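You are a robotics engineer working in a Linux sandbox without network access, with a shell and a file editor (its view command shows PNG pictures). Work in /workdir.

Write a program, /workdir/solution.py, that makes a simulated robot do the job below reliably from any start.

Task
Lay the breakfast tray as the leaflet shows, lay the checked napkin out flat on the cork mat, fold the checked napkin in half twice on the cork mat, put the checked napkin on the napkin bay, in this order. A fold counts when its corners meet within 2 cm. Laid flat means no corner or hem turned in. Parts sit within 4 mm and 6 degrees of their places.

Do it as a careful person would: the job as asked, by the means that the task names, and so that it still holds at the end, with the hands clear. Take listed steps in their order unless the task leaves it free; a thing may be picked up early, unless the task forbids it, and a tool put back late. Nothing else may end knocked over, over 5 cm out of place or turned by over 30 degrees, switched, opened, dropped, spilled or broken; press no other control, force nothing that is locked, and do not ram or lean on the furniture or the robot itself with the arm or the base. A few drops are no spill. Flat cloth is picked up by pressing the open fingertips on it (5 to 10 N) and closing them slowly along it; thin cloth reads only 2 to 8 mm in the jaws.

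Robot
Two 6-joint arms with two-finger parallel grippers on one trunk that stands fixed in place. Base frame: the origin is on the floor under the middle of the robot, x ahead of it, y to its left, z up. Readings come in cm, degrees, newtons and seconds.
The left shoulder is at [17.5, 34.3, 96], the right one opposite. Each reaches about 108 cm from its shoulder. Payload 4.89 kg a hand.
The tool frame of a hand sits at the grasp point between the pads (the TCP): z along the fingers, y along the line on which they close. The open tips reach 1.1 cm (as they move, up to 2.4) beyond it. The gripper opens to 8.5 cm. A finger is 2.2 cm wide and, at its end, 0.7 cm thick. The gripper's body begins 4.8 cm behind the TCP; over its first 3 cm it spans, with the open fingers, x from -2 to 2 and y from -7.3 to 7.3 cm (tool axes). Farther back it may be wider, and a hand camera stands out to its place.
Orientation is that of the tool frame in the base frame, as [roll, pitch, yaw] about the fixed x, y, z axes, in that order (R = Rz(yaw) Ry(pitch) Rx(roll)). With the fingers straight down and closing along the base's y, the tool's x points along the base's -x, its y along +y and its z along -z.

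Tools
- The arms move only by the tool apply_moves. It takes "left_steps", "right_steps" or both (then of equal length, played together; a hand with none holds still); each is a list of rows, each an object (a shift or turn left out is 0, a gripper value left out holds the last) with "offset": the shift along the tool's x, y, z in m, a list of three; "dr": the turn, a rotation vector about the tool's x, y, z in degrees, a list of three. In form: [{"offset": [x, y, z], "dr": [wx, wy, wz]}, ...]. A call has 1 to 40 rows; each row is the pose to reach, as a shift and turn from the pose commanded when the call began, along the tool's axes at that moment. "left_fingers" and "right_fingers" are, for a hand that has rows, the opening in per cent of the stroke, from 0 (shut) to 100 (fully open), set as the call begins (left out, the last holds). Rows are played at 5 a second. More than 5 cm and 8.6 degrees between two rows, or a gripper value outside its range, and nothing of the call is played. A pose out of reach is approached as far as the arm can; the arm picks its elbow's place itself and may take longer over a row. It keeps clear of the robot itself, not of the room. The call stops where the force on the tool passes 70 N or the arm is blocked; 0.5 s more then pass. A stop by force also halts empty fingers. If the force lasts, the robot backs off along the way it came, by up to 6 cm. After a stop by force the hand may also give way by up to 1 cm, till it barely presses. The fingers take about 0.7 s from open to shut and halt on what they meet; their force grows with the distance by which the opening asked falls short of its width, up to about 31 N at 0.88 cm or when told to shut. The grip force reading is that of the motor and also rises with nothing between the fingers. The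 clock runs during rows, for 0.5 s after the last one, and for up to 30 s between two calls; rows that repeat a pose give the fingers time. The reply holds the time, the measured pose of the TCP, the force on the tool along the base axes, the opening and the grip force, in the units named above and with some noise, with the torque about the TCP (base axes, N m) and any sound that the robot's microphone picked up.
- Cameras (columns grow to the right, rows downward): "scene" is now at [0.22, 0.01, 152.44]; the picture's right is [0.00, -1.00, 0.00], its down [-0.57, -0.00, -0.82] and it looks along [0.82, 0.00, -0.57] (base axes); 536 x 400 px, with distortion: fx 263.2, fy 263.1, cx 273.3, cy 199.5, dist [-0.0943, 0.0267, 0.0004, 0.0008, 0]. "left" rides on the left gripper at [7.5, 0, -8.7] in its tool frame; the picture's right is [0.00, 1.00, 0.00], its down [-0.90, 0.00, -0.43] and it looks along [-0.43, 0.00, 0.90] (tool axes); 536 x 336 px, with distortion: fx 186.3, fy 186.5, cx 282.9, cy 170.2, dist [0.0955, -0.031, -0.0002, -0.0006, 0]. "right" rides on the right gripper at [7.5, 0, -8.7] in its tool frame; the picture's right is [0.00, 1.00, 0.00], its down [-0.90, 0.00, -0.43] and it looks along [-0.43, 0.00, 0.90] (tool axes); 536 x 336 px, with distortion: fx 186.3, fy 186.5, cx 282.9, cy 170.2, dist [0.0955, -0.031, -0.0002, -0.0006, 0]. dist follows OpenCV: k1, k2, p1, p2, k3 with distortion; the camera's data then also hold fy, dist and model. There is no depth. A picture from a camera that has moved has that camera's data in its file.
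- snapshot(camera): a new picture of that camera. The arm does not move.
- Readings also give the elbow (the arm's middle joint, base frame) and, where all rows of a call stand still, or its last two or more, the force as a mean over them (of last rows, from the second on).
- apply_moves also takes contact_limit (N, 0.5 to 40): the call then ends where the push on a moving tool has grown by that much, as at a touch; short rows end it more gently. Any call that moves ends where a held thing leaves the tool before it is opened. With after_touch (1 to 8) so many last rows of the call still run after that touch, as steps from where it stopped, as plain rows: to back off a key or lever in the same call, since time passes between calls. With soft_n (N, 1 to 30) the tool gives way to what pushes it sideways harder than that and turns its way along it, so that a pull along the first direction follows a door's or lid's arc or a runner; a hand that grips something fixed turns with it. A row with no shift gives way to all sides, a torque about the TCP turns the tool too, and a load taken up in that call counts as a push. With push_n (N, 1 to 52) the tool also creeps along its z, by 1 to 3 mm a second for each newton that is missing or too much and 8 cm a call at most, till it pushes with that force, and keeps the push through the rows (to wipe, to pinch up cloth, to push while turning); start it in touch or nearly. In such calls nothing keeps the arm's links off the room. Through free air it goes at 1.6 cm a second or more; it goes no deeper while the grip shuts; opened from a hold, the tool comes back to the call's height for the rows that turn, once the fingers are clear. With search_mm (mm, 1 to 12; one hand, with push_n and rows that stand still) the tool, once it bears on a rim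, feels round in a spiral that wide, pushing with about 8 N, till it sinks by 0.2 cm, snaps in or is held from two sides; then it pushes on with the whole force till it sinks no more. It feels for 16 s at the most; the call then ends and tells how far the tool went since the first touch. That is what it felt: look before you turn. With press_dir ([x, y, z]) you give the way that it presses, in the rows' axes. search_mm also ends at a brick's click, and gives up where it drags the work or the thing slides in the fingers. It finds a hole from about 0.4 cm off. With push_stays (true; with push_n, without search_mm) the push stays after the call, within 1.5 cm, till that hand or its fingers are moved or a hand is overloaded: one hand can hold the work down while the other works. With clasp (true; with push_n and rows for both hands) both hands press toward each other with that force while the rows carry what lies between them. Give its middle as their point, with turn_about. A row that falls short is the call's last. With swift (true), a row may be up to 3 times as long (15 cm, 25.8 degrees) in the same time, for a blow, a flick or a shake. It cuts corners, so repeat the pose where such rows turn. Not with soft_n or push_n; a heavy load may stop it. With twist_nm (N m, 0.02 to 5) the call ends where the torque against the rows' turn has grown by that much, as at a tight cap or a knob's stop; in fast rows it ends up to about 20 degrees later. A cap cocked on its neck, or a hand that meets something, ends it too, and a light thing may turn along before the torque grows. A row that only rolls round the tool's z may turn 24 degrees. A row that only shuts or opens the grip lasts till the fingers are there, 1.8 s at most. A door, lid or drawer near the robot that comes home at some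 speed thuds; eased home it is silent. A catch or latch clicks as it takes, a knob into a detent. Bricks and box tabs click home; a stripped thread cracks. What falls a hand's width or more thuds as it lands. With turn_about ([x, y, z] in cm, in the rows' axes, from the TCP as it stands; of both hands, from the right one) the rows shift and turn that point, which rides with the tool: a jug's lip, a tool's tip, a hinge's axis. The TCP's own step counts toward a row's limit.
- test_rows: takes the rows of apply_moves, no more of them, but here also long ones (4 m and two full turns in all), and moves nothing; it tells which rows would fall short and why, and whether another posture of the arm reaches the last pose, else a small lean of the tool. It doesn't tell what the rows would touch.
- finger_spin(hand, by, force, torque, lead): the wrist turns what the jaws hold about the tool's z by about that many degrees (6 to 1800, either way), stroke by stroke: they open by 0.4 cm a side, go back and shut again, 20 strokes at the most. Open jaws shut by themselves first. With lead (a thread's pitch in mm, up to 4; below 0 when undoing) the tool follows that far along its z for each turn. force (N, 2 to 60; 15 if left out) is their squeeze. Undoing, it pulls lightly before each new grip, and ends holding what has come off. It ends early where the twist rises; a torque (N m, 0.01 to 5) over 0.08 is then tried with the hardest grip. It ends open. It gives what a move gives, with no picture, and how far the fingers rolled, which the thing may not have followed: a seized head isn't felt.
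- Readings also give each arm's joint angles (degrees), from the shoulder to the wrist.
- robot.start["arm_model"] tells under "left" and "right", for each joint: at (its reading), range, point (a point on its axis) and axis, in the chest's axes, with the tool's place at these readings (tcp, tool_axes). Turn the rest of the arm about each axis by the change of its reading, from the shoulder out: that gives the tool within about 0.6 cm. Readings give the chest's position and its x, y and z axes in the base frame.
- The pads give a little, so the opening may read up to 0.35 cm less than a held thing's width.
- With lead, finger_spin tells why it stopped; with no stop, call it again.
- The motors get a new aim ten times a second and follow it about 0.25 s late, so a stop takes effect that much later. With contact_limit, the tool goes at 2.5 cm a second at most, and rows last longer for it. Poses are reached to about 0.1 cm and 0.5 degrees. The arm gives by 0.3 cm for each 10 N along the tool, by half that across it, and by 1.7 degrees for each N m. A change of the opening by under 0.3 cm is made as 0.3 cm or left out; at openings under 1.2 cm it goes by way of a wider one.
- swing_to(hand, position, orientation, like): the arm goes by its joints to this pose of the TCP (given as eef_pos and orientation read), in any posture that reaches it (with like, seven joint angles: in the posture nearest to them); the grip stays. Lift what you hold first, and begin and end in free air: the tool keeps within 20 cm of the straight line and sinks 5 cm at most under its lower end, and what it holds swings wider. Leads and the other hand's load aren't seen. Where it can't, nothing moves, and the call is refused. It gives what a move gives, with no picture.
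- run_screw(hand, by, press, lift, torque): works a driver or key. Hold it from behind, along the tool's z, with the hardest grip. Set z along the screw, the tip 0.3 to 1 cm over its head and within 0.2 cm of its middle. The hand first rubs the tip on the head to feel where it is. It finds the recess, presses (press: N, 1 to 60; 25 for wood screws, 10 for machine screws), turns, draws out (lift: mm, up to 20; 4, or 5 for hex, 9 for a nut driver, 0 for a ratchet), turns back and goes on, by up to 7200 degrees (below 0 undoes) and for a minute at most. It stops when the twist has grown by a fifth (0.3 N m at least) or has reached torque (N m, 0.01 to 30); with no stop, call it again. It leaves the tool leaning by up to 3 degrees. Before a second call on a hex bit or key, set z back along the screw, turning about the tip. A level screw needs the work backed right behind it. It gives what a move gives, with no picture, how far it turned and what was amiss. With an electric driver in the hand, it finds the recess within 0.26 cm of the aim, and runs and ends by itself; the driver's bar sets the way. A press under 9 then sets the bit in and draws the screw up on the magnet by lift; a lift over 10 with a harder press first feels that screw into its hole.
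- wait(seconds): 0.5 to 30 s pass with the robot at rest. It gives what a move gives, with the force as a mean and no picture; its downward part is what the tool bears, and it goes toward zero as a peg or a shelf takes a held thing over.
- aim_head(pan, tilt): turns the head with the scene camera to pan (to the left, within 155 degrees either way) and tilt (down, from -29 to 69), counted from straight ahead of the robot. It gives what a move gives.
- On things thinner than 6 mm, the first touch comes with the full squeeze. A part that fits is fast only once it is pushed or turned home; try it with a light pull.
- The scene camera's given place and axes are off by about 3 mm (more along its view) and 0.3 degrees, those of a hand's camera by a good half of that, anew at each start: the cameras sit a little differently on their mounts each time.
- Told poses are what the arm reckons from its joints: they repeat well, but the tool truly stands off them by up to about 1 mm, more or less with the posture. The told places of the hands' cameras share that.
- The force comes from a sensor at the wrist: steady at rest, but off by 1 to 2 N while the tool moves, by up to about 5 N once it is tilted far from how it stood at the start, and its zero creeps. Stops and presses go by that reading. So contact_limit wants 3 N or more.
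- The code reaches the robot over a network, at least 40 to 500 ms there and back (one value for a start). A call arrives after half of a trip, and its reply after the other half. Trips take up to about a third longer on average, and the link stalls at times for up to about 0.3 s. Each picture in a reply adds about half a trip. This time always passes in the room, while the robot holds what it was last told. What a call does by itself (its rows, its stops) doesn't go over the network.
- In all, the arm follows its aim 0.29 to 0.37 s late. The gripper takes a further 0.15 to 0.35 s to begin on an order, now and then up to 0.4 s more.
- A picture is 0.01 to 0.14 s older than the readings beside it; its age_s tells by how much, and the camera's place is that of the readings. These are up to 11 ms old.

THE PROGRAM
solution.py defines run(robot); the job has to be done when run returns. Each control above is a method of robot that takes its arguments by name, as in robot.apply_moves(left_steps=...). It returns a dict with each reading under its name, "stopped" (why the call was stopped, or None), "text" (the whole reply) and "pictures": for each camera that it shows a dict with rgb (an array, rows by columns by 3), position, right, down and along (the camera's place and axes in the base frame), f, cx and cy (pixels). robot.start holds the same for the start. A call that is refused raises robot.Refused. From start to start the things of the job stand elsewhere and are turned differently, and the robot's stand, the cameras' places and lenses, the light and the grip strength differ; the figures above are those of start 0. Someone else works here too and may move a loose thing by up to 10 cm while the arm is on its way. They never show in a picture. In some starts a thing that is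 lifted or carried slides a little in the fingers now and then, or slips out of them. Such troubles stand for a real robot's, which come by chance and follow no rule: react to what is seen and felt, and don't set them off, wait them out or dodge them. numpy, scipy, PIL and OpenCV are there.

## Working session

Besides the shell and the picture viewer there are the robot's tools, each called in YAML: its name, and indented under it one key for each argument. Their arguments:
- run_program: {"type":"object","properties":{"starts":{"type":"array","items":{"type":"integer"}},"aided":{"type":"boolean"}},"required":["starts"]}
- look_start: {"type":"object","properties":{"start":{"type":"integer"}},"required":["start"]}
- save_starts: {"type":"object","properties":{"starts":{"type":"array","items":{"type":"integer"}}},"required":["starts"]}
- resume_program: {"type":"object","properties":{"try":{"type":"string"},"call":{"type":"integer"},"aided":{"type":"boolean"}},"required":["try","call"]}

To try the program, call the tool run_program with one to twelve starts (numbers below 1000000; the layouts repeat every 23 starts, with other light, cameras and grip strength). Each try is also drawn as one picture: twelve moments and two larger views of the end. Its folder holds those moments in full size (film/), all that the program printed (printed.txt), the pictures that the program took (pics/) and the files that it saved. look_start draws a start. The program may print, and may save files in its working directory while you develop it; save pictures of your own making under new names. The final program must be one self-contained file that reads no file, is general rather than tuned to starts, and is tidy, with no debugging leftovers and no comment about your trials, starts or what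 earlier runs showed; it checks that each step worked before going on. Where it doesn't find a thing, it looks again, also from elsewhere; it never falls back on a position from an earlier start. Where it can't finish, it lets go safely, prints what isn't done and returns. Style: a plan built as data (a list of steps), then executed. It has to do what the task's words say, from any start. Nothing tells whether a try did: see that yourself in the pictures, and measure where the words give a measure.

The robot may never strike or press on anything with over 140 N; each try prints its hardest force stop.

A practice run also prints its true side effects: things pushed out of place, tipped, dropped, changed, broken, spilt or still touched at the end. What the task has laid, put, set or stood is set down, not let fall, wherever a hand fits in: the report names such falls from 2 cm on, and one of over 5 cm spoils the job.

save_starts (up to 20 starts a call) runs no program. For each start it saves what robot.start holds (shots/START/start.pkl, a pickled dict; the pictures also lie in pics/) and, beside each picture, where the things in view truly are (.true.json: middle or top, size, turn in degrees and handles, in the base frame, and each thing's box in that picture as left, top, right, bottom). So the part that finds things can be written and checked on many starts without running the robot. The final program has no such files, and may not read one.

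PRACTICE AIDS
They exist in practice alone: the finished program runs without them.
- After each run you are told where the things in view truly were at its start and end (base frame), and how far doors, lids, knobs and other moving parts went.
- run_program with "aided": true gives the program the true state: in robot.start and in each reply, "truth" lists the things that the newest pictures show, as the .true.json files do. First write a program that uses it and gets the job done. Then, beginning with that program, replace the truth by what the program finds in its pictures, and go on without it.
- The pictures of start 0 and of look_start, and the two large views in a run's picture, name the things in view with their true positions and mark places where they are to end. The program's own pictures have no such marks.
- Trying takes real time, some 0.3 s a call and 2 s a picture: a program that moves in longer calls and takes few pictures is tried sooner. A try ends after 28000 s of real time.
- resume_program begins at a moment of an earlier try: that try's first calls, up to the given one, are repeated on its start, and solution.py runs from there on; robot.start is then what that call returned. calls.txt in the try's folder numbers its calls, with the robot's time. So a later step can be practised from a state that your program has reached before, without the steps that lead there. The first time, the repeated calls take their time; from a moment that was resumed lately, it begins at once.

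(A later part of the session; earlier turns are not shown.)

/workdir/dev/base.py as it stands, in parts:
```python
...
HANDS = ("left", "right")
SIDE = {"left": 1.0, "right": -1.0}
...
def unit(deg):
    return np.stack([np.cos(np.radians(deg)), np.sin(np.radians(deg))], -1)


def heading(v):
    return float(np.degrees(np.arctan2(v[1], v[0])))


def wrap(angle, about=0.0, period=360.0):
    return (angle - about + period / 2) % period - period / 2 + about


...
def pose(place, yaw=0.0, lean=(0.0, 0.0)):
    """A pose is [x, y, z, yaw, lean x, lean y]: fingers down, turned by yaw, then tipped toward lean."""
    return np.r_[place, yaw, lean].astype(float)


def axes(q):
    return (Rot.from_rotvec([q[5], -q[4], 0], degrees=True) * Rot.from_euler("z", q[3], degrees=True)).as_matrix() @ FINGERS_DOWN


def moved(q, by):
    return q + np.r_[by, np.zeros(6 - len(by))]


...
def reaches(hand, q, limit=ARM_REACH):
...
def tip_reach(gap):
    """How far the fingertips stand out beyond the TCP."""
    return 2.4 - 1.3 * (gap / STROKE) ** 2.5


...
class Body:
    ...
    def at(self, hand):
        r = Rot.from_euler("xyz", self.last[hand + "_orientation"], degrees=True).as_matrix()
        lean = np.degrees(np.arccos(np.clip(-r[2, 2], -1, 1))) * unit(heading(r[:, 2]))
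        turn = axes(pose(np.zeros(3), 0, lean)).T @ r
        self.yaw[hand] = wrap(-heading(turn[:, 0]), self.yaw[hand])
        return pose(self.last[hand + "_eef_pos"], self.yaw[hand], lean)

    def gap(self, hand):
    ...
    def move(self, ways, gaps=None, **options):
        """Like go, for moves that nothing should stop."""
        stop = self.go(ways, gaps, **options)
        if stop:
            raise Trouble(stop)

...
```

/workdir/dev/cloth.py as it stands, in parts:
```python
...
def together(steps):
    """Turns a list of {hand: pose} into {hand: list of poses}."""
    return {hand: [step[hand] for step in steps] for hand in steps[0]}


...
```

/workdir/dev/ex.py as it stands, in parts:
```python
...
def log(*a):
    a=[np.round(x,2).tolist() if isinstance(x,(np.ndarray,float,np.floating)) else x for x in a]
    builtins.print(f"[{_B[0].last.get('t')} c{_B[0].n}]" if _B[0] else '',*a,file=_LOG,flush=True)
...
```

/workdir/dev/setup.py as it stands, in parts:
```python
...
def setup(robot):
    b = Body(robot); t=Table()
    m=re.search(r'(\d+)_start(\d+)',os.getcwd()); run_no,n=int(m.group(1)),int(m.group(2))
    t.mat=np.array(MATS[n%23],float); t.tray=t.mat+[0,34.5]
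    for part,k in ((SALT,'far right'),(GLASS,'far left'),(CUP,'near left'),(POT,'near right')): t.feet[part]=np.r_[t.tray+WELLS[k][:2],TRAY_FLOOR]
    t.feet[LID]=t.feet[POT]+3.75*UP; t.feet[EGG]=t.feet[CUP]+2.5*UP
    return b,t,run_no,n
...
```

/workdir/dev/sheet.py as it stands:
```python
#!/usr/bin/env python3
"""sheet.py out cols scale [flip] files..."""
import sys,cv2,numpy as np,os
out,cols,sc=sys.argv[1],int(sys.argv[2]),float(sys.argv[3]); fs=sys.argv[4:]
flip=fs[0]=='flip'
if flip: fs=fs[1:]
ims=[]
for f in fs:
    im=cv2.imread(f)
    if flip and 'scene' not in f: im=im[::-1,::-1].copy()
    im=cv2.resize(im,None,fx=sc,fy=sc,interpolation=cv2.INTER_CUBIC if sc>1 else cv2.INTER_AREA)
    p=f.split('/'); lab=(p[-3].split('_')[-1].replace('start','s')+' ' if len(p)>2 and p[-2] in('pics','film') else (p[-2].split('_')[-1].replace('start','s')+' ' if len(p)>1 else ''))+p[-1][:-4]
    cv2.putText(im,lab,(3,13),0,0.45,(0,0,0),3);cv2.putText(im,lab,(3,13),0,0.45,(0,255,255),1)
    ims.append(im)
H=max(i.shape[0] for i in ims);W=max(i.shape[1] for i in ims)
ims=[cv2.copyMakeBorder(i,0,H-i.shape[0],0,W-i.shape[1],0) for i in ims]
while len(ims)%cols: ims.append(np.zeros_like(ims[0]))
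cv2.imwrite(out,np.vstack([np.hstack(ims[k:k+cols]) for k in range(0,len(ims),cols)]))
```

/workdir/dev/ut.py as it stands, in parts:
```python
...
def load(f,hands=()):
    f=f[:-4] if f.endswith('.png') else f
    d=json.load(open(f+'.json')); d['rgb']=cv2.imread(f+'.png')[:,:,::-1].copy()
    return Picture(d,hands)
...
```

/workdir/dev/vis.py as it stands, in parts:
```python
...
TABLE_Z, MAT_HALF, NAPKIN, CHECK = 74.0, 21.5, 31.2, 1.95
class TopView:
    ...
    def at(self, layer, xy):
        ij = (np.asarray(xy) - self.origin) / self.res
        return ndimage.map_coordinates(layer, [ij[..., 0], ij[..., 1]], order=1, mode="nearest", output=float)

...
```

```bash
cd /workdir/dev; cat cloth.py; cat vis.py
```

```text
# ---------------------------------------------------------------- laying the napkin out

PINCH_GAP, PINCH_INSET, PINCH_PUSH = 3.4, 1.3, 7.0
TIP_FLAW, HEM_FLAW = 1.15, 0.8


def other(hand):
    return HANDS[1 - HANDS.index(hand)]


def together(steps):
    """Turns a list of {hand: pose} into {hand: list of poses}."""
    return {hand: [step[hand] for step in steps] for hand in steps[0]}


def tips_at(q, spot, height=0.0):
    """The pose, moved so that the lowest edge of the shut fingertips is that high over cloth at a spot."""
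    r = axes(q)
    edge = -np.clip(5.3 * r[2, 0], -1.1, 1.1) * r[:, 0]
    return np.r_[np.r_[spot, TABLE_Z + 0.25 + height] - tip_reach(0) * r[:, 2] - edge, q[3:]]


class ClothWork:
    """What all the work with the napkin shares."""

    def __init__(self, body, table):
        self.body, self.table = body, table

    def on_mat(self, dx, dy, height):
        return np.r_[self.table.mat + [dx, dy], TABLE_Z + height]

    def parked(self, hand):
        return pose(self.on_mat(-27, 36 * SIDE[hand], 24))

    def alone(self, hand, q, gap):
        """Brings one hand to a pose over the mat, the other one out of its way."""
        body, idle = self.body, other(hand)
        body.raise_to(HANDS, TABLE_Z + 11)
        if length(body.at(idle)[:2] - q[:2]) < 24:
            body.move({idle: self.parked(idle)})
        body.move({hand: q, idle: self.parked(idle)}, {hand: gap}, rest=1)

    def look(self, hand, target, distance, yaw=None):
        self.alone(hand, view_pose(hand, np.r_[target, TABLE_Z], distance, yaw), STROKE)
        return ClothView(self.body.snap(hand), self.table.mat)

    def survey(self):
        for hand, shift in (("right", [-7, -1]), ("left", [-2, 6]), ("right", [-14, -8])):
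            view = self.look(hand, self.table.mat + shift, 43, 0)
            rep(f"survey {view.area:.0f}", [])
            if view.area > 40:
                return view
        raise Trouble("the napkin is not to be seen on the mat")

    def tips(self, hand):
        q = self.body.at(hand)
        return q[:2] - tips_at(q, np.zeros(2))[:2]

    def holds(self, hand):
        return 0.04 < self.body.gap(hand) < 1.6

    def pinch(self, poses, gap=PINCH_GAP, slack=0.0, push=PINCH_PUSH):
        """Presses the open fingertips on the cloth and shuts them; two hands first slide together by slack each."""
        body = self.body
        low = (0.2 - tip_reach(0) + tip_reach(gap)) * UP
        body.move({h: [moved(q, 3.5 * UP), moved(q, low)] for h, q in poses.items()}, {h: gap for h in poses}, step=3, rest=1)
        body.stay(poses, rows=4, push_n=push)
        if slack:
            body.go({h: moved(body.at(h), slack * unit(heading(poses[other(h)] - poses[h]))) for h in poses}, step=0.5, push_n=PINCH_PUSH)
        rep("pushed", list(poses))
        body.stay(poses, 0, rows=5, push_n=push)
        rep('shut', list(poses))
        body.go({h: moved(body.at(h), 1.5 * UP) for h in poses}, {h: 0 for h in poses})
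        rep("pinched", list(poses))

    def check_grip(self, hands=HANDS):
        if not all(self.holds(h) for h in hands):
            raise Trouble("the napkin is not in the fingers")

    def let_go(self, hands, gap=3.0):
        """Opens the fingers and draws them back along their own length."""
        body = self.body
        body.stay(hands, gap, rows=4)
        body.go({h: within_reach(h, moved(body.at(h), -7 * axes(body.at(h))[:, 2])) for h in hands}, step=1.8)
        rep("let go", list(hands))


class Spreading(ClothWork):
    drop = 0.0

    def reaching(self, hand, spot, height, yaw):
        q = leaning(hand, np.r_[spot, TABLE_Z + height + 2.7], yaw, level_tips=height < 5)
        return tips_at(within_reach(hand, pose(np.r_[spot, TABLE_Z + height + 2.7], yaw)) if q is None else q, spot, height)

    def corner_grip(self, hand, tip, inward, partner=None):
        """The pose that pinches a corner along its diagonal and keeps the hem to a partner untwisted, or None."""
        yaw, slack = wrap(heading(inward) + 90, radial(hand, tip), 180), 90
        if partner is not None:
            yaw, slack = wrap(wrap(yaw, heading(partner - tip), 180), radial(hand, tip)), 40
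        options = []
        for turn in range(-slack, slack + 1, 10):
            q = leaning(hand, np.r_[tip, TABLE_Z + 8], yaw + turn, level_tips=True, most=34)
            if q is not None and self.table.room(q := tips_at(q, tip + PINCH_INSET * inward), PINCH_GAP) > 0.8:
                options.append((abs(turn) + 1.5 * length(q[4:]), q))
        return min(options, key=lambda o: o[0])[1] if options else None

    def take(self, grips):
        """Looks at the corners from close by and pinches them; grips maps a hand to its (corner, pose)."""
        body = self.body
        hover = {h: within_reach(h, moved(q, 7 * UP)) for h, (_, q) in grips.items()}
        if len(grips) == 1:
            self.alone(*next(iter(hover.items())), STROKE)
        else:
            body.move({"right": within_reach("right", moved(hover["right"], [0, -4, 6]))})
        empty = list(grips)
        for deeper in (0.0, 0.2, 0.6):
            body.move({h: hover[h] for h in empty}, {h: STROKE for h in empty}, rest=2)
            poses = {}
            for h in empty:
                corner, q = grips[h]
                view = ClothView(body.snap(h), self.table.mat, corner.tip, 12.0, 0.07)
                near = [c for c in view.corners() if length(c.tip - corner.tip) < 3.5]
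                log("aim", h, corner.tip, corner.score, [(c.tip.round(2).tolist(), round(c.score, 2)) for c in near])
                if near:
                    corner = max(near, key=lambda c: c.score - 0.12 * length(c.tip - corner.tip))
                elif not view.area or length(view.outline(view.cloth) - corner.tip).min() > 1.5:
                    raise Trouble("the napkin is no longer where it was seen")
                poses[h] = tips_at(q, corner.tip + (PINCH_INSET + deeper) * corner.inward)
            self.pinch(poses, slack=1.5 * (len(poses) - 1))
            empty = [h for h in grips if not self.holds(h)]
            if not empty:
                return
        raise Trouble("the fingers do not catch the cloth")

    def lay_down(self):
        """Both hands hang the napkin out at the table's edge and draw it over that edge onto the mat."""
        body, mat = self.body, self.table.mat
        ends, yaws = {h: self.tips(h) for h in HANDS}, {h: body.at(h)[3] for h in HANDS}
        middle, span = (ends["left"] + ends["right"]) / 2, ends["left"] - ends["right"]

        def pair(centre, height, width, share=1.0):
            across = unit(heading(span) + share * (90 - heading(span)))
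            return {h: self.reaching(h, centre + SIDE[h] * width / 2 * across, height,
                                     yaws[h] + share * (-50 * SIDE[h] - yaws[h])) for h in HANDS}

        front, width = mat + [-29, -2], min(length(span), NAPKIN - 4) - 1
        body.move(together([pair(middle, 12, width, 0)] + [
            pair(middle + s * (front - middle), 12 + 20 * min(1, 1.5 * s), width, s) for s in (0.33, 0.67, 1.0)]))
        body.go(pair(front, 32, 40), contact_limit=3.0, step=1.0)
        rep("taut")
        self.check_grip()
        width = length(self.tips("left") - self.tips("right")) - 0.8
        far = mat + [NAPKIN / 2 - 5.3, min(-2, 11.5 - width / 2)]
        body.move(together([pair(front, 32, width), pair(front, 20, width), pair(front + [14, 0], 12, width),
                            pair(far - [6, 0], 3 + self.drop, width), pair(far - [0.25 * self.drop, 0], 0.5 + self.drop, width)]), step=3.5, rest=1)
        rep(f"laid {width:.1f}")
        self.let_go(HANDS)

    def draw_out(self, hand):
        """One hand hangs the napkin at the table's edge and draws it across the mat."""
        body = self.body
        way = [(-14, 4, 30), (-29, 15, 32), (-29, 15, 21), (-14, 3, 14), (10, -15, 5)]
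        if self.tips(hand)[0] < self.table.mat[0] - 21:
            way[0] = (-24, 10, 30)
        body.move({hand: within_reach(hand, moved(body.at(hand), 12 * UP))})
        body.move({hand: [leaning(hand, self.on_mat(*p), 45) for p in way]}, step=4)
        rep("drawn out", [hand])

    def take_one(self, corners):
        for corner in corners:
            q = self.corner_grip("right", corner.tip, corner.inward)
            if q is not None:
                return self.take({"right": (corner, q)})
        raise Trouble("no corner of the napkin is within reach")

    def open_heap(self, view):
        """Draws the napkin out by a corner, then lays it down by that corner and by the next one, or its widest point."""
        body = self.body
        self.take_one((view if view.area > 300 else self.look("right", view.middle, 25)).corners())
        for again in (True, False):
            self.draw_out("right")
            held = self.tips("right")
            body.move({"left": view_pose("left", self.on_mat(-10, 2, 0), 33)}, {"left": STROKE}, rest=1)
            view = ClothView(body.snap("left"), self.table.mat)
            self.check_grip(["right"])
            if not view.area:
                raise Trouble("the napkin is not to be seen on the mat")
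            line, corners = view.outline(view.cloth), view.corners()
            reach, along = length(line - held), unit(heading(view.middle - held) - 90)
            free = [c for c in corners if c.score > 0.8 and 22 < length(c.tip - held) < NAPKIN and (c.tip - held) @ along > 2]
            log("drawn", view.area, reach.max(), len(free), [("WPR"[c.kind], c.tip.round(1).tolist(), round(c.score, 2), round(length(c.tip - held))) for c in corners[:4]])
            if free or reach.max() > 33 or not again:
                break
            body.move({"right": self.reaching("right", held, 0.8, 45)})
            self.let_go(["right"])
            self.take_one([c for c in corners if length(c.tip - held) > reach.max() - 4])
        aside = (line - held) @ along - 10 * ((reach < min(26, reach.max() - 6)) | (line[:, 0] < self.table.mat[0] - 20))
        tip = free[0].tip if free else line[np.argmax(aside)]
        inward = unit(heading(view.xy[view.cloth & (length(view.xy - tip) < 4)].mean(0) - tip))
        log("shoulder", tip, inward)
        for deeper in (0.0, 0.5, 1.0):
            q = self.corner_grip("left", tip + deeper * inward, inward)
            if q is None:
                raise Trouble("the left hand does not reach the napkin")
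            body.move({"left": within_reach("left", moved(q, 8 * UP))}, {"left": STROKE})
            self.pinch({"left": q})
            if self.holds("left"):
                break
        self.check_grip()
        self.lay_down()

    def hem_grips(self, left, right):
        grips = {"left": (left, self.corner_grip("left", left.tip, left.inward, right.tip)),
                 "right": (right, self.corner_grip("right", right.tip, right.inward, left.tip))}
        return grips if all(q is not None for _, q in grips.values()) else None

    def free_hem(self, view):
        """Grips at the two ends of a whole hem that lies open, or None."""
        corners, options = [c for c in view.corners() if c.score > 0.62], []
        for a in corners:
            for b in corners:
                hem = a.tip - b.tip
                askew = max(min(abs(wrap(heading(e) - heading(hem), 0, 180)) for e in c.edges) for c in (a, b))
                if a.score + b.score > 1.55 and NAPKIN - 3 < length(hem) < NAPKIN + 1.5 and askew < 15 and hem[1] > 0.4 * NAPKIN:
                    options.append((a.score + b.score + 0.2 * ((a.kind + b.kind) % 2), self.hem_grips(a, b)))
        return max((o for o in options if o[1]), key=lambda o: o[0], default=(0, None))[1]

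    def comb(self, depth, place, inward):
        """Strokes outward just over the cloth with the shut fingertips, which turns a flap back."""
        stroke = [(2 * depth + 2.2, 7), (2 * depth + 2.2, 0.1), (0.3, 0.1), (0.3, 5)]
        options = []
        for hand in HANDS:
            for turn in (0, 90, 180, 270):
                way, yaw = heading(inward) + turn, wrap(heading(inward) + 90, radial(hand, place), 180)
                for tilt in range(0, 58, 3):
                    poses = [tips_at(pose(np.zeros(3), yaw, tilt * unit(way)), place + s * inward, z) for s, z in stroke]
                    if all(reaches(hand, q) for q in poses):
                        if min(self.table.room(q) for q in poses) > 1.2:
                            options.append((tilt + 0.1 * length(self.body.at(hand)[:2] - place), hand, poses))
                        break
        if not options:
            raise Trouble("no hand reaches a turned corner of the napkin")
        _, hand, poses = min(options, key=lambda o: o[0])
        self.alone(hand, within_reach(hand, moved(poses[0], 3 * UP)), 0)
        self.body.move({hand: [poses[0], moved(poses[1], 1.5 * UP)]}, step=3)
        self.body.move({hand: poses[1:3]}, step=0.7, rest=1)
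        rep(f"combed {depth:.1f}", [hand])
        self.body.move({hand: poses[3]})

    def smooth(self, quad):
        """Looks at each corner from close by and turns back what is turned in; tells whether all is flat."""
        for k, hand in ((0, "left"), (1, "left"), (3, "right"), (2, "right")):
            tip, inward = quad.tips[k], quad.inward[k]
            for combed in range(4):
                yaw = wrap(heading(inward) + 90, radial(hand, tip), 180)
                self.alone(hand, view_pose(hand, np.r_[tip + 2 * inward, TABLE_Z], 24, yaw), STROKE)
                view = ClothView(self.body.snap(hand), self.table.mat, tip + 5 * inward, 14.0, 0.08)
                flaws = view.flaws(tip, inward) if view.area > 60 else None
                rep(f"corner {k} {flaws and [round(float(f[0]), 2) for f in flaws]} {flaws and flaws[0][1].round(1)}", [])
                if flaws is None:
                    return False
                excess = [flaw[0] - most for flaw, most in zip(flaws, (TIP_FLAW, HEM_FLAW, HEM_FLAW))]
                if max(excess) < 0:
                    break
                if combed == 3:
                    return False
                self.comb(*flaws[np.argmax(excess)])
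        return True

    def set_free(self):
        """After a mishap: brings what the hands still hold down on the mat, and lets go."""
        body = self.body
        busy = [h for h in HANDS if self.holds(h)]
        if len(busy) == 1 and body.at(busy[0])[2] > TABLE_Z + 7:
            hand, idle = busy[0], other(busy[0])
            body.move({idle: self.parked(idle)}, {idle: STROKE})
            spot = self.table.mat + [4, -4 * SIDE[hand]]
            body.move({hand: [self.reaching(hand, p, z, radial(hand, spot)) for p, z in ((spot - [20, 0], 22), (spot, 1))]})
        elif len(busy) == 2 and body.at("left")[2] > TABLE_Z + 7:
            shift = self.table.mat - (self.tips("left") + self.tips("right")) / 2
            body.move({h: self.reaching(h, self.tips(h) + shift, 1.5, body.at(h)[3]) for h in HANDS})
        self.let_go(HANDS)

    def spread(self):
        by_hem = False
        for _ in range(6):
            view = self.survey()
            quad = view.quad() if view.area > 0.87 * NAPKIN ** 2 else None
            if quad:
                log("quad", quad.tips, quad.sides, quad.short, quad.dent)
            try:
                if quad and quad.sides.min() > NAPKIN - 1.6 and np.abs(quad.tips - self.table.mat).max() < MAT_HALF and self.smooth(quad):
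                    return
                grips = None
                if quad:
                    view = self.survey()
                    quad = view.quad()
                    grips = self.hem_grips(*(Corner(quad.tips[k] + quad.short[k] * quad.inward[k], quad.inward[[k, k]], 0, 0, 0) for k in (1, 2)))
                elif not by_hem:
                    grips = self.free_hem(view)
                by_hem = False
                if grips:
                    self.take(grips)
                    self.lay_down()
                    by_hem = True
                else:
                    self.open_heap(view)
            except Trouble as trouble:
                log("TROUBLE", str(trouble))
                self.set_free()
        raise Trouble("the napkin does not come to lie flat")


# ---------------------------------------------------------------- seeing the napkin

TABLE_Z, MAT_HALF, NAPKIN, CHECK = 74.0, 21.5, 31.2, 1.95


class TopView:
    """A picture redrawn as a map of a level plane: rows along x, columns along y."""

    def __init__(self, pic, centre, half, z=TABLE_Z, res=0.1):
        self.pic, self.res, self.origin = pic, res, np.asarray(centre, float)[:2] - half
        steps = np.arange(0, 2 * half, res)
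        self.xy = self.origin + np.stack(np.meshgrid(steps, steps, indexing="ij"), -1)
        px = pic.project(np.dstack([self.xy, np.full(self.xy.shape[:2], z)])).astype(np.float32)
        self.rgb = cv2.remap(pic.rgb, px[..., 0], px[..., 1], cv2.INTER_LINEAR)
        self.seen = cv2.remap(pic.free, px[..., 0], px[..., 1], cv2.INTER_NEAREST) > 0
        log = np.log(cv2.GaussianBlur(self.rgb.astype(np.float32), (0, 0), 0.1 / res) + 5)
        self.red, self.yellow, self.light = log[..., 0] - log[..., 1], log[..., 1] - log[..., 2], log.mean(-1)

    def at(self, layer, xy):
        ij = (np.asarray(xy) - self.origin) / self.res
        return ndimage.map_coordinates(layer, [ij[..., 0], ij[..., 1]], order=1, mode="nearest", output=float)

    def square(self, centre, half):
        return (np.abs(self.xy - np.asarray(centre)[:2]) < half).all(-1)

    def outline(self, mask):
        found = cv2.findContours(mask.astype(np.uint8), cv2.RETR_EXTERNAL, cv2.CHAIN_APPROX_NONE)[0]
        return self.origin + max(found, key=cv2.contourArea)[:, 0, ::-1] * self.res


class Corner:
    def __init__(self, tip, edges, kind, score, clean):
        self.tip, self.edges, self.kind, self.score, self.clean = tip, edges, kind, score, clean
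        inward = (edges / np.linalg.norm(edges, axis=1, keepdims=True)).sum(0)
        self.inward = inward / np.linalg.norm(inward)


class ClothView(TopView):
    """The napkin on the cork mat: its outline, its checks and its free corners."""

    def __init__(self, pic, mat, centre=None, half=30.0, res=0.1):
        super().__init__(pic, mat if centre is None else centre, half, res=res)
        on_mat = self.square(mat, MAT_HALF - 0.5)
        self.cloth = np.zeros_like(on_mat)
        self.area = 0.0
        whole = TopView(pic, mat, MAT_HALF - 0.5, res=0.2)
        if whole.seen.sum() < 200:
            return
        cork = whole.seen & (whole.yellow > np.percentile(whole.yellow[whole.seen], 94) - 0.17)
        self.red -= np.median(whole.red[cork])
        self.yellow -= np.median(whole.yellow[cork])
        self.light -= np.median(whole.light[cork])
        self.cover = np.where(on_mat, ramp(self.yellow, -0.08, -0.26),
                              ramp(self.yellow, -0.22, -0.31) * ramp(self.red, -0.42, -0.33))
        self.cover = np.maximum(self.cover, ramp(self.red, 0.25, 0.4) * (self.yellow < -0.05)) * self.seen
        solid = ndimage.binary_opening(self.cover > 0.5, iterations=int(round(0.2 / res)))
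        labels, n = ndimage.label(solid)
        reds = ndimage.sum((self.red > 0.35) & self.square(mat, MAT_HALF + 1), labels, np.arange(1, n + 1)) * res ** 2
        if n and reds.max() > 1.0:
            near = ndimage.binary_dilation(labels == 1 + np.argmax(reds), iterations=int(round(0.3 / res)))
            self.cloth = ndimage.binary_fill_holes(near & (self.cover > 0.5))
            self.area = self.cloth.sum() * res ** 2
            self.middle = self.xy[self.cloth].mean(0)
        inside = np.where(ndimage.binary_erosion(self.cloth), 1.0, self.cover * ndimage.binary_dilation(self.cloth))
        white, red = ramp(self.red, -0.07, -0.19), ramp(self.red, 0.15, 0.35)
        self.tones = [white * inside, (1 - white - red) * inside, red * inside]
        self.bare = np.where(self.seen, 1 - inside, 0.4)

    def wave(self, headings, about=None, within=None):
        """The stripes that run across each heading: their strength and their phase at the point about."""
        use = self.cloth & self.seen
        if within:
            use &= length(self.xy - about) < within
        skip = max(1, int(0.3 / self.res))
        use, xy, red = (a[::skip, ::skip] for a in (use, self.xy, self.red))
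        if use.sum() < 20:
            return np.zeros(np.shape(headings), complex)
        along = (xy[use] - (self.middle if about is None else about)) @ unit(headings).T
        return (red[use] - red[use].mean()) @ np.exp(-1j * np.pi * along / CHECK) / use.sum()

    def sharpest(self, way, about, within):
        """The heading near way across which the stripes run."""
        ways = way + np.arange(-5, 5.01, 0.25)
        return ways[np.argmax(abs(self.wave(ways, about, within)))]

    def grain(self, about=None, within=None):
        """The heading of the checks' lines that is nearest to straight ahead."""
        best = 0.0
        for steps in (np.arange(-45, 45, 1.5), np.arange(-1.5, 1.5, 0.1)):
            strength = sum(abs(self.wave(best + steps + k, about, within)) for k in (0, 90))
            best += steps[np.argmax(strength)]
        return best

    def on_line(self, point, way, within=5.0):
        """The point, shifted along the heading way onto the nearest line between two rows of checks."""
        phase = np.degrees(np.angle(self.wave(np.array(way), point, within)))
        return point - wrap(phase + 90, 0, 180) / 180 * CHECK * unit(way)

    def peaks(self, span=1.5, widest=128.0):
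        """Sharp points of the outline, each with the headings of its two sides."""
        if not self.area:
            return []
        line = ndimage.gaussian_filter1d(self.outline(self.cloth), 0.1 / self.res, axis=0, mode="wrap")
        k = int(span / self.res / 1.15)
        back, ahead = np.roll(line, k, 0) - line, np.roll(line, -k, 0) - line
        cos = (back * ahead).sum(1) / (np.linalg.norm(back, axis=1) * np.linalg.norm(ahead, axis=1) + 1e-9)
        cos[self.at(self.cloth.astype(float), line + (back + ahead) / 3) < 0.5] = -1
        best = (cos == ndimage.maximum_filter1d(cos, k + 1, mode="wrap")) & (cos > np.cos(np.radians(widest)))
        return [(line[i], heading(back[i]), heading(ahead[i])) for i in np.flatnonzero(best)]

    def corners(self):
        """Fits the pattern of a corner (two by two checks with bare ground around) to every peak."""
        ticks = (np.arange(2)[:, None] + [0.15, 0.5, 0.85]).ravel()
        inner = np.stack(np.meshgrid(ticks, ticks), -1).reshape(-1, 2)
        rim = np.array([[s, t] for s in np.r_[-0.2, ticks] for t in (-0.14, -0.35)])
        outer = np.vstack([rim, rim[:, ::-1]])
        w_in, w_out = np.exp(-0.45 * inner.sum(1)), np.exp(-0.7 * outer.max(1))
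        odd = inner.astype(int)
        patterns = [(odd[:, 0] ^ i) + (odd[:, 1] ^ j) for i in (0, 1) for j in (0, 1)]

        def rate(q):
            edges = CHECK * q[:, 4:6, None] * unit(q[:, 2:4])
            at_in, at_out = (q[:, None, :2] + pts @ edges for pts in (inner, outer))
            tones = np.stack([self.at(t, at_in) for t in self.tones])
            match = np.stack([tones[p, :, np.arange(len(p))].T @ w_in for p in patterns]) / w_in.sum()
            bare = self.at(self.bare, at_out) @ w_out / w_out.sum()
            skew = np.abs(np.cos(np.radians(q[:, 2] - q[:, 3])))
            strain = ((q[:, 4:6] - 1) ** 2).sum(1) + 0.6 * skew ** 2
            return match.max(0) * bare - 0.45 * strain, match.argmax(0), bare, edges

        rng = np.random.default_rng(0)
        found = []
        for tip, one, two in self.peaks():
            q = np.r_[tip, one, two, 1, 1]
            for spread in (1, 1, 0.7, 0.5, 0.3, 0.2):
                tries = np.vstack([q, q + rng.normal(size=(90, 6)) * spread * [0.12, 0.12, 6, 6, 0.08, 0.08]])
                score, kind, bare, edges = rate(tries)
                i = np.argmax(score)
                q = tries[i]
            found.append(Corner(q[:2], edges[i], (0, 1, 1, 2)[kind[i]], score[i], bare[i]))
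        found.sort(key=lambda c: -c.score)
        return [c for i, c in enumerate(found) if all(np.linalg.norm(c.tip - d.tip) > 1.5 for d in found[:i])]

    def quad(self):
        """The outline as four straight hems."""
        line = self.outline(self.cloth)
        normals = unit(self.grain() + np.array([0, 90, 180, 270]))
        slopes = np.arange(-0.1, 0.101, 0.01)
        hems, dents = [], []
        for k in range(4):
            out, run = (line - self.middle) @ normals[k], (line - self.middle) @ normals[(k + 1) % 4]
            side = (out > 0.5 * out.max()) & (run > run.min() + 3.5) & (run < run.max() - 3.5)
            level = out[side] - slopes[:, None] * run[side]
            offsets = np.percentile(level, [50, 70, 85], axis=1)
            miss = level - offsets[..., None]
            cost = (np.minimum(np.abs(miss), 0.5) + np.maximum(miss - 0.5, 0)).mean(-1) + 0.3 * np.abs(slopes)
            i, j = np.unravel_index(np.argmin(cost), cost.shape)
            hems.append(np.r_[normals[k] - slopes[j] * normals[(k + 1) % 4], offsets[i, j]])
            dents.append(-np.percentile(miss[i, j], 3))
        pairs = [np.array([hems[k], hems[(k + 1) % 4]]) for k in range(4)]
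        return Quad(self.middle + [np.linalg.solve(p[:, :2], p[:, 2]) for p in pairs], line, max(dents))

    def flaws(self, tip, inward):
        """Where the cloth stays short of its hems near a corner: (depth, place on the hem, way inward), the tip first."""
        line = self.outline(self.cloth)
        about = tip + 8 * inward
        ways = [self.sharpest(heading(inward) + turn, about, 8) for turn in (-45, 45)]
        hems, flaws = [], []
        for way, across in (ways, ways[::-1]):
            depth, run = (line - tip) @ unit(way), (line - tip) @ unit(across)
            side = (depth < 4) & (run > 3.5) & (run < 13) & (self.at(ndimage.minimum_filter(self.seen, 7), line) > 0.5)
            if side.sum() < 30:
                return None
            spot = tip + 7 * unit(across) + (np.percentile(depth[side], 15) + CHECK - 0.3) * unit(way)
            edge = self.on_line(spot, way, 5) - CHECK * unit(way)
            hems.append(edge @ unit(way))
            dents = (line[side] - edge) @ unit(way)
            flaws.append((dents.max(), line[side][np.argmax(dents)] - dents.max() * unit(way), unit(way)))
        tip = np.linalg.solve(unit(np.array(ways)), hems)
        return [(((line - tip) @ inward).min(), tip, inward)] + flaws


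class Quad:
    """Where the hems meet (far left, near left, near right, far right), and how far the cloth stays short of that."""

    def __init__(self, tips, outline, dent):
        self.tips, self.dent, self.middle = tips, dent, tips.mean(0)
        self.sides = length(tips - np.roll(tips, 1, 0))
        runs = [np.roll(tips, k, 0) - tips for k in (1, -1)]
        inward = sum(r / length(r)[:, None] for r in runs)
        self.inward = inward / length(inward)[:, None]
        self.short = np.array([((outline - t) @ i).min() for t, i in zip(tips, self.inward)])
```

```bash
cd /workdir/dev; cat ex.py setup.py table.py e26.py e25.py mk.sh lg.sh sm.sh rel.py rel2.py pk.py t8.py
```

```text
import time, json, builtins, traceback
_LOG=open('log.txt','w')
_B=[None]
def log(*a):
    a=[np.round(x,2).tolist() if isinstance(x,(np.ndarray,float,np.floating)) else x for x in a]
    builtins.print(f"[{_B[0].last.get('t')} c{_B[0].n}]" if _B[0] else '',*a,file=_LOG,flush=True)
TRUTHS=[]
_init=Body.__init__
def init_log(self,robot):
    _init(self,robot); _B[0]=self; self.n=0; self.T={t['name']:t for t in robot.start.get('truth') or []}
Body.__init__=init_log
_call=Body.call
def call_log(self,c,**a):
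    self.n+=1
    _call(self,c,**a)
    self.T.update({t['name']:t for t in self.last.get('truth') or []})
    if c!='snapshot' and self.last['stopped']: log('   stop:',self.last['stopped'][:110])
Body.call=call_log
_snap=Body.snap
def snap_log(self,cam):
    p=_snap(self,cam)
    TRUTHS.append(dict(cam=cam,n=self.n,t=self.last.get('t'),truth=self.last.get('truth'),gap={h:self.gap(h) for h in HANDS},q={h:self.at(h).tolist() for h in HANDS}))
    json.dump(TRUTHS,open('truths.json','w'))
    return p
Body.snap=snap_log
_go=Body.go
def go_log(self,ways,*a,**k):
    r=_go(self,ways,*a,**k)
    if r=='the arm fell short': log('   SHORT',{h:(np.atleast_2d(w)[-1].round(1).tolist(),self.at(h).round(1).tolist()) for h,w in ways.items()},[l for l in self.last['text'].split('\n') if ':' not in l[:26]][:2])
    return r
Body.go=go_log
def rep(tag,hs=HANDS):
    b=_B[0]; n=b.T.get('checked napkin')
    s=' | '.join(f"{h[0]} {b.at(h).round(1).tolist()} F{b.last[h+'_ft_force']} g{b.gap(h)}/{b.last[h+'_grip_force']}".replace(', ',',') for h in hs)
    log(f"{tag}: {s}", str(n['own_corners']).replace(' ','')+f" {n['lies_open']}" if n else '')
def shots(tag,hs=HANDS):
    b=_B[0]
    for h in hs: b.snap(h); TRUTHS[-1]['tag']=tag
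    rep(tag,hs)

import os,re
def setup(robot):
    b = Body(robot); t=Table()
    m=re.search(r'(\d+)_start(\d+)',os.getcwd()); run_no,n=int(m.group(1)),int(m.group(2))
    t.mat=np.array(MATS[n%23],float); t.tray=t.mat+[0,34.5]
    for part,k in ((SALT,'far right'),(GLASS,'far left'),(CUP,'near left'),(POT,'near right')): t.feet[part]=np.r_[t.tray+WELLS[k][:2],TRAY_FLOOR]
    t.feet[LID]=t.feet[POT]+3.75*UP; t.feet[EGG]=t.feet[CUP]+2.5*UP
    return b,t,run_no,n
def truth_corners(b): return np.array(b.T['checked napkin']['own_corners'])
def misfit(b):
    c=truth_corners(b); d=c[:,None]-c[None]
    return f"planar {length(d[...,:2]).max():.1f} 3d {length(d).max():.1f}"
MATS=[[85, -7], [85, -12], [85, -7], [85, -17], [85, -12], [85, -7], [90, -12], [85, -17], [85, -12], [85, -7], [85, -7], [85, -12], [85, -12], [85, -2], [85, -7], [90, -12], [85, -7], [85, -7], [85, 3], [85, -17], [85, -7], [85, -17], [85, -2]]


class Table:
    """What is known of the table: where the tray, its wells, the mat and the parts are."""

    def __init__(self):
        self.tray = self.mat = None
        self.wells, self.feet = {}, {}

    def things(self, but=()):
        return [(foot, part.radius, part.height) for part, foot in self.feet.items() if part not in but]

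    def room(self, q, gap=0.0):
        """How far a hand stays from the breakfast tray and the crockery, and its body from the table."""
        points = hand_points(q, gap)
        beside = (np.abs(points[:, :2] - self.tray) - np.array(TRAY_SIZE) / 2).max(1)
        body = points[length(points - q[:3]) > 5]
        return min(np.maximum(beside, points[:, 2] - TRAY_RIM).min(), body[:, 2].min() - TABLE_Z, clearance(points, self.things()))

def run(robot):
    b,t,r,n=setup(robot)
    V={1:(0,7,(4.2,1.6)),4:(4,7,(3.2,1.1)),7:(4,15,(4.2,1.6)),8:(2,15,4.5),19:(4,7,4.5),2:(4,15,4.5),
       13:(2,7,(3.2,1.1)),18:(4,15,4.5),5:(0,15,4.5),6:(4,15,(4.2,1.6)),21:(6,7,(5.2,2.1)),10:(6,15,(3.2,1.1))}[n]
    log('variant',V)
    try:
        s=Spreading(b,t); s.drop=V[0]; s.spread(); rep('FLAT',[])
        w=Folding(b,t); w.push=V[1]; w.fold_once(); w.fold_again()
        if isinstance(V[2],tuple): w.drag_to_bay(*V[2])
        else: w.carry_to_bay(V[2])
    except Exception: log(traceback.format_exc()); print(traceback.format_exc()[-100:])

def test(b, ways):
    opt={}
    for hand, poses in ways.items():
        q0=b.at(hand); r0=axes(q0)
        opt[hand+"_steps"]=[{"offset":(r0.T@(q[:3]-q0[:3])/100).tolist(),"dr":Rot.from_matrix(r0.T@axes(q)).as_rotvec(degrees=True).tolist()} for q in poses]
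    try: return b.robot.test_rows(**opt)['text'].replace('; another posture of the arm reaches the last pose','').replace('\n',' | ')[:300]
    except b.robot.Refused as e: return 'REFUSED '+str(e)
def run(robot):
    b,t,r,n=setup(robot)
    b.move({'left':pose([60,20,95],-30),'right':pose([75,-30,95],-30)})
    for mat in ([85,-17],[85,-7],[85,3],[90,-12]):
      mat=np.array(mat,float); hold=STRIP
      for way in (86,94):
        middle=np.array([mat[0]-12.2,np.clip(-8,mat[1]-4,mat[1]+4)]); y=np.clip(0, mat[1] - 10, mat[1] + 10)
        hang, edge = (NAPKIN - hold.gap) / 2, np.array([mat[0] + TABLE_EDGE, y]); front = edge - [3.5, 0]
        w=[{h: within_reach(h, moved(q, [-4, 10 * SIDE[h], 0])) for h, q in hold.poses(middle, 11, way).items()}]+[hold.poses(middle, z, way) for z in (6,-0.9,3, 9)] + [hold.poses(middle + s * (front - middle), hang + z, way * (1 - s)) for s, z in ((0.1, 1), (0.4, 3), (0.7, 3), (1, 3))]+[hold.poses(front, hang - 6, 0)]+[hold.poses(edge + [s, 0], z, 0, tilt) for s, z, tilt in ((2, hang - 7, -10), (9, 3, -25), (hang + 3.5, 1.0, -35))]
        log(mat,way,[int(s['left'][4]) for s in w[-3:]],test(b,together(w)))
      def hand(c, z, way, tilt):
            q = pose(np.zeros(3), way - 90, tilt * unit(way))
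            return moved(q, np.r_[c, TABLE_Z + z] - tip_reach(0) * axes(q)[:, 2])
      edge=np.array([mat[0] + TABLE_EDGE, mat[1] + 10]); end=mat+[-8.4,34.5]+6.5*unit(135)
      log(' face',test(b,{'left':[hand(edge - [4, 0], 12, 0, 30), hand(edge - [9, 0], 5, 0, 85), hand(edge - [8, 0], -0.5, 0, 85),hand(edge - [0.6, 0], 0, 0, 85),hand(edge + [5, 0], 12, 0, 40),hand(end + 19.5 * unit(-55), 20, -50, 30),hand(end, 2.2, -45, 45)]}))
#!/bin/bash
cd /workdir/dev
cat "$@" > /workdir/solution.py
python3 -m py_compile /workdir/solution.py
#!/bin/bash
# lg.sh rundir : compact log
sed -E 's/ F\[[^]]*\]//g; s/,-?[0-9.]+,-?[0-9.]+,-?[0-9.]+\] g/] g/g' /workdir/runs/$1/log.txt | cut -c1-${2:-300}
#!/bin/bash
# sm.sh run pattern starts... : filtered log
r=$1; p=$2; shift; shift
for s in "$@"; do echo "== $s"; grep -E "$p" /workdir/runs/${r}_start$s/log.txt | sed -E 's/ F\[[^]]*\]//g; s/np\.float64\(([^)]*)\)/\1/g; s/,-?[0-9.]+,-?[0-9.]+,-?[0-9.]+\] g/] g/g; s/, /,/g' | cut -c1-${W:-200}; done
"""rel.py run starts...: corners relative to their mean at the tagged lines"""
import sys,re,json,numpy as np
for s in sys.argv[2:]:
    out=[]
    for l in open(f'/workdir/runs/{sys.argv[1]}_start{s}/log.txt'):
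        m=re.match(r'\[\S+ c(\d+)\] (variant.*|FLAT|STRIP|SQUARE|TURNED|SLID|END|IRONED)',l)
        if not m: continue
        if m.group(2).startswith('variant'): out.append(m.group(2)[8:]); continue
        c=np.array(json.loads(re.findall(r'\[\[.*\]\]',l)[-1])); tag=m.group(2)
        f=lambda v:','.join(f'{x:.1f}' for x in v)
        if tag=='FLAT': out.append(f'FLAT c{m.group(1)} z '+f(c[np.argsort(c[:,0]),2]-74))
        elif tag=='STRIP':
            c=c[np.argsort(c[:,1])]; out.append('STRIP '+' '.join(f(c[k,:2]-c[k+1,:2])+' z'+f(c[k:k+2,2]-74) for k in (0,2)))
        else:
            d=c[:,None]-c[None]; out.append(f'\n   {tag} {np.linalg.norm(d[...,:2],axis=-1).max():.1f}/{np.linalg.norm(d,axis=-1).max():.1f} '+' | '.join(f(x) for x in c-np.r_[c.mean(0)[:2],c[:,2].min()]))
    print(s,*out)
import sys,re,json,numpy as np
for s in sys.argv[4:]:
    on=False; print('==',s)
    for l in open(f'/workdir/runs/{sys.argv[1]}_start{s}/log.txt'):
        if re.search(sys.argv[2],l): on=True
        m=re.match(r'\[\S+ c(\d+)\] ('+sys.argv[3]+')',l)
        if not(on and m): continue
        c=np.array(json.loads(re.findall(r'\[\[.*\]\]',l)[-1])); f=lambda v:','.join(f'{x:.1f}' for x in v)
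        d=c[:,None]-c[None]; print(f' c{m.group(1)} {m.group(2):8} {np.linalg.norm(d[...,:2],axis=-1).max():.1f}/{np.linalg.norm(d,axis=-1).max():.1f} '+' | '.join(f(x) for x in c-np.r_[c.mean(0)[:2],c[:,2].min()]), '@',f(c.mean(0)))
"""pk.py out cols scale run:tagregex ... : hand pictures by tag / negative index"""
import sys,json,glob,re,subprocess
fs=[]
for a in sys.argv[4:]:
    d,pat=a.split(':'); d='/workdir/runs/'+d
    T=json.load(open(d+'/truths.json')); P=sorted(glob.glob(d+'/pics/*.png'))
    P=P[-len(T):] if len(P)>=len(T) else P
    if re.match(r'^[-0-9,]+$',pat): fs+=[P[int(i)] for i in pat.split(',')]
    elif pat[0]=='c' and pat[1].isdigit(): fs+=[p for p,t in zip(P,T) if t['n'] in map(int,pat[1:].split(','))]
    else: fs+=[p for p,t in zip(P,T) if re.search(pat,t.get('tag','')+' '+t['cam'])]
subprocess.run(['python3','/workdir/dev/sheet.py',*sys.argv[1:4],'flip',*fs])
"""t8.py out cols run:lo:hi ... : top views of hand pictures taken from high up"""
from ut import *
ims=[]
for d in sys.argv[3:]:
    d,lo,hi=d.split(':')
    for p in runpics('/workdir/runs/'+d):
        if int(lo)<=p.t['n']<=int(hi) and p.pos[2]>float(os.environ.get('Z',102)):
            v=ClothView(p,p.M[:2],half=27.0,res=0.17)
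            n=p.T.get('checked napkin')
            ims.append(draw(v,v.corners(),n and n['own_corners'],name=f"s{p.start} c{p.t['n']} {p.t['cam'][0]} {v.area:.0f}"))
save(sys.argv[1],tile(ims,int(sys.argv[2])))
```

```bash
cd /workdir/dev; python3 pk.py /tmp/a.png 3 0.9 '041_start2:before|around|taken left|hung left|in bay' 041_start2:-1 '041_start18:before|around' 041_start18:-1; ls /workdir/runs/041_start2/film | head -20; python3 - <<'E'
import json
print(json.dumps(json.load(open('/workdir/runs/041_start2/truths.json'))[0]['truth'])[:2500])
E
```

```text
00_0s.png
01_23s.png
02_38s.png
03_59s.png
04_78s.png
05_92s.png
06_112s.png
07_128s.png
08_151s.png
09_178s.png
10_205s.png
11_230s.png
[{"name": "juice glass", "centre": [98.3, 52.0, 78.2], "size": [5.6, 5.5, 7.5], "yaw": -5.0, "tilt": 0, "foot_top_z": [74.4, 81.9]}, {"name": "salt shaker", "centre": [92.7, 46.0, 77.6], "size": [3.0, 3.0, 6.5], "yaw": -5.0, "tilt": 0, "foot_top_z": [74.4, 80.9]}, {"name": "marmalade pot", "centre": [87.9, 53.2, 76.6], "size": [4.8, 4.8, 4.4], "yaw": -5.0, "tilt": 0, "foot_top_z": [74.4, 78.8]}, {"name": "egg cup", "centre": [77.7, 54.4, 76.3], "size": [4.7, 4.7, 3.8], "yaw": -5.0, "tilt": 0, "foot_top_z": [74.4, 78.2]}, {"name": "marmalade pot lid", "centre": [78.9, 47.3, 75.8], "size": [4.9, 4.9, 2.9], "yaw": 166.0, "tilt": 0, "foot_top_z": [74.4, 77.3]}, {"name": "boiled egg", "centre": [70.4, 49.1, 77.5], "size": [4.3, 4.3, 5.6], "yaw": -5.0, "tilt": 0, "foot_top_z": [74.7, 80.3]}, {"name": "checked napkin", "centre": [81.3, -11.5, 76.0], "corners": [[76.3, 0.2, 74.1], [75.4, -16.9, 75.0], [86.7, -17.3, 75.6], [85.1, -0.8, 74.4]], "top_z": 79.6, "own_corners": [[75.5, -8.2, 74.1], [80.9, -20.1, 74.2], [77.2, -13.6, 78.2], [76.3, 0.2, 74.1]], "lies_open": 0.2}, {"name": "cork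 mat", "top": [85.0, -7.0, 74.0], "size": [43.0, 43.0], "yaw": -90.0}, {"name": "napkin bay", "top": [76.6, 27.5, 74.6], "size": [19.6, 19.6], "yaw": -90.0}, {"name": "breakfast tray", "centre": [85.0, 27.5, 74.9], "size": [21.0, 38.0, 1.8], "yaw": -90.0, "tilt": 0, "foot_top_z": [74.0, 75.8]}, {"name": "crockery tray", "centre": [84.6, 50.8, 75.0], "size": [14.0, 36.0, 2.0], "yaw": -95.0, "tilt": 0, "foot_top_z": [74.0, 76.0]}]
```

View /tmp/a.png

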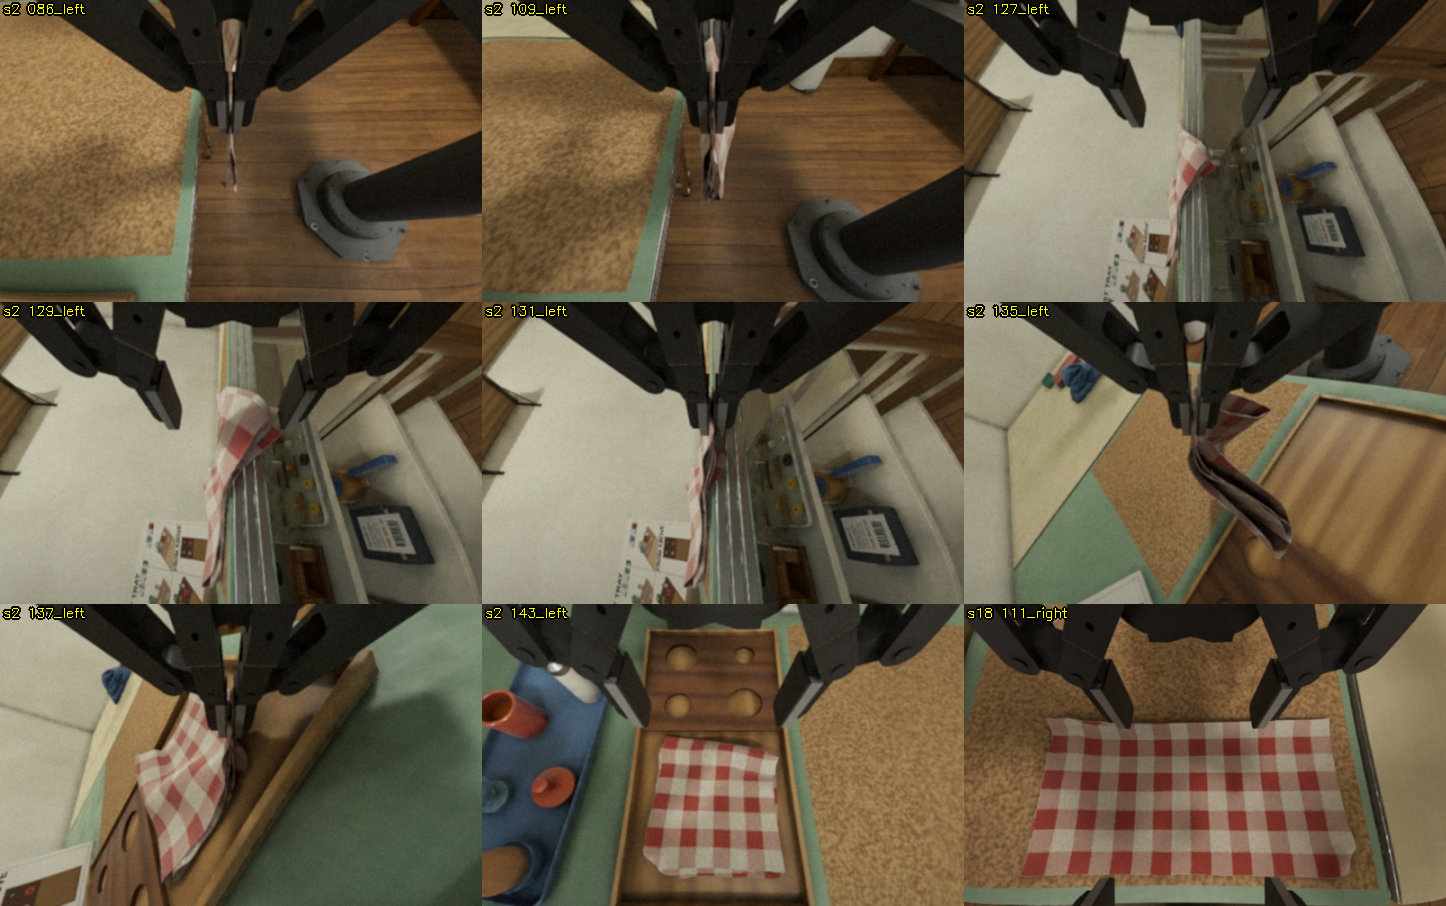

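View /workdir/start0/pics/000_scene.png

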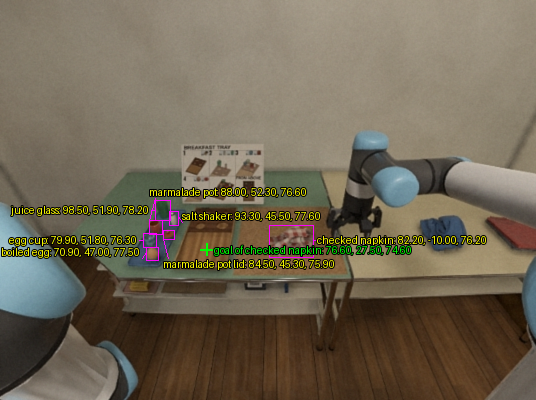

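```bash
cd /workdir/dev; cp fold.py fold_old4.py
python3 - <<'E'
import re
s=open('base.py').read()
s=s.replace('''def moved(q, by):''','''def posed(place, r, near_yaw):
    """The pose whose tool has the axes r."""
    lean = np.degrees(np.arccos(np.clip(-r[2, 2], -1, 1))) * unit(heading(r[:, 2]))
    turn = axes(pose(np.zeros(3), 0, lean)).T @ r
    return pose(place, wrap(-heading(turn[:, 0]), near_yaw), lean)


def moved(q, by):''')
s=s.replace('''        lean = np.degrees(np.arccos(np.clip(-r[2, 2], -1, 1))) * unit(heading(r[:, 2]))
        turn = axes(pose(np.zeros(3), 0, lean)).T @ r
        self.yaw[hand] = wrap(-heading(turn[:, 0]), self.yaw[hand])
        return pose(self.last[hand + "_eef_pos"], self.yaw[hand], lean)
''','''        q = posed(self.last[hand + "_eef_pos"], r, self.yaw[hand])
        self.yaw[hand] = q[3]
        return q
''')
open('base.py','w').write(s)
E
cat > e29.py <<'E'

def test(b, ways):
    opt={}
    for hand, poses in ways.items():
        q0=b.at(hand); r0=axes(q0)
        opt[hand+"_steps"]=[{"offset":(r0.T@(q[:3]-q0[:3])/100).tolist(),"dr":Rot.from_matrix(r0.T@axes(q)).as_rotvec(degrees=True).tolist()} for q in poses]
    try: return b.robot.test_rows(**opt)['text'].replace('; another posture of the arm reaches the last pose','').replace('\n',' | ')[:260]
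    except b.robot.Refused as e: return 'REFUSED '+str(e)
def hem_pose(hand, spot, height, way, dip, skew):
    yaw = -90 * SIDE[hand]
    for d in np.arange(dip, -1, -2.0):
        r = Rot.from_euler("ZYZ", [way, d, skew], degrees=True).as_matrix() @ axes(pose(np.zeros(3), yaw, (90, 0)))
        q = posed(np.r_[spot, TABLE_Z + height] - tip_reach(0) * r[:, 2], r, yaw + way)
        if reaches(hand, q): return q
    return q
def run(robot):
    b,t,r,n=setup(robot)
    b.move({'left':pose([60,20,95],-60),'right':pose([60,-20,95],60)})
    for mx in (85,90):
      xe=mx-23.5
      for yc in (-14,-7,0,7):
        for splay in (0,8,16):
          path=[(-3,12,60),(-6,4,10),(-5,-0.5,0),(-0.2,-0.5,0),(0,6,20),(2,20,70),(0,31,90),(-3.5,31,90),(-3.5,22,90),(10,20,90),(22,17,90),(20,12,70),(12,6,45),(5.5,1.6,35),(0,6,35)]
          w=[{h:hem_pose(h,np.array([xe+s,yc+SIDE[h]*5.3]),z,0,dip,-SIDE[h]*splay) for h in HANDS} for s,z,dip in path]
          log(mx,yc,splay,[int(w[10][h][4]) for h in HANDS],test(b,together(w)))
    for mat in ([85,-17],[85,-7],[85,3],[90,-12]):
      mat=np.array(mat,float); xe=mat[0]-23.5; bay=mat+[-8.4,34.5]
      for sg in (1,-1):
        y=np.clip(0,mat[1]-10,mat[1]+10)+sg*5.5; way=-45*sg; d=unit(way)
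        end=bay-8*d
        w=[hem_pose('left',np.array([xe+s,y]),z,way,dip,-way) for s,z,dip in ((-3,12,45),(-6,4,10),(-5,-0.5,0),(-0.2,-0.5,0),(0,6,20),(4,22,70))]
        w+=[hem_pose('left',end+s*d,z,way,dip,-way) for s,z,dip in ((20,22,70),(14,14,65),(6,5,50),(0,2,42))]
        log(mat,sg,test(b,{'left':w}))
E
./mk.sh base.py vis.py see.py ex.py table.py cloth.py fold.py setup.py e29.py
```

```text
(no output)
```

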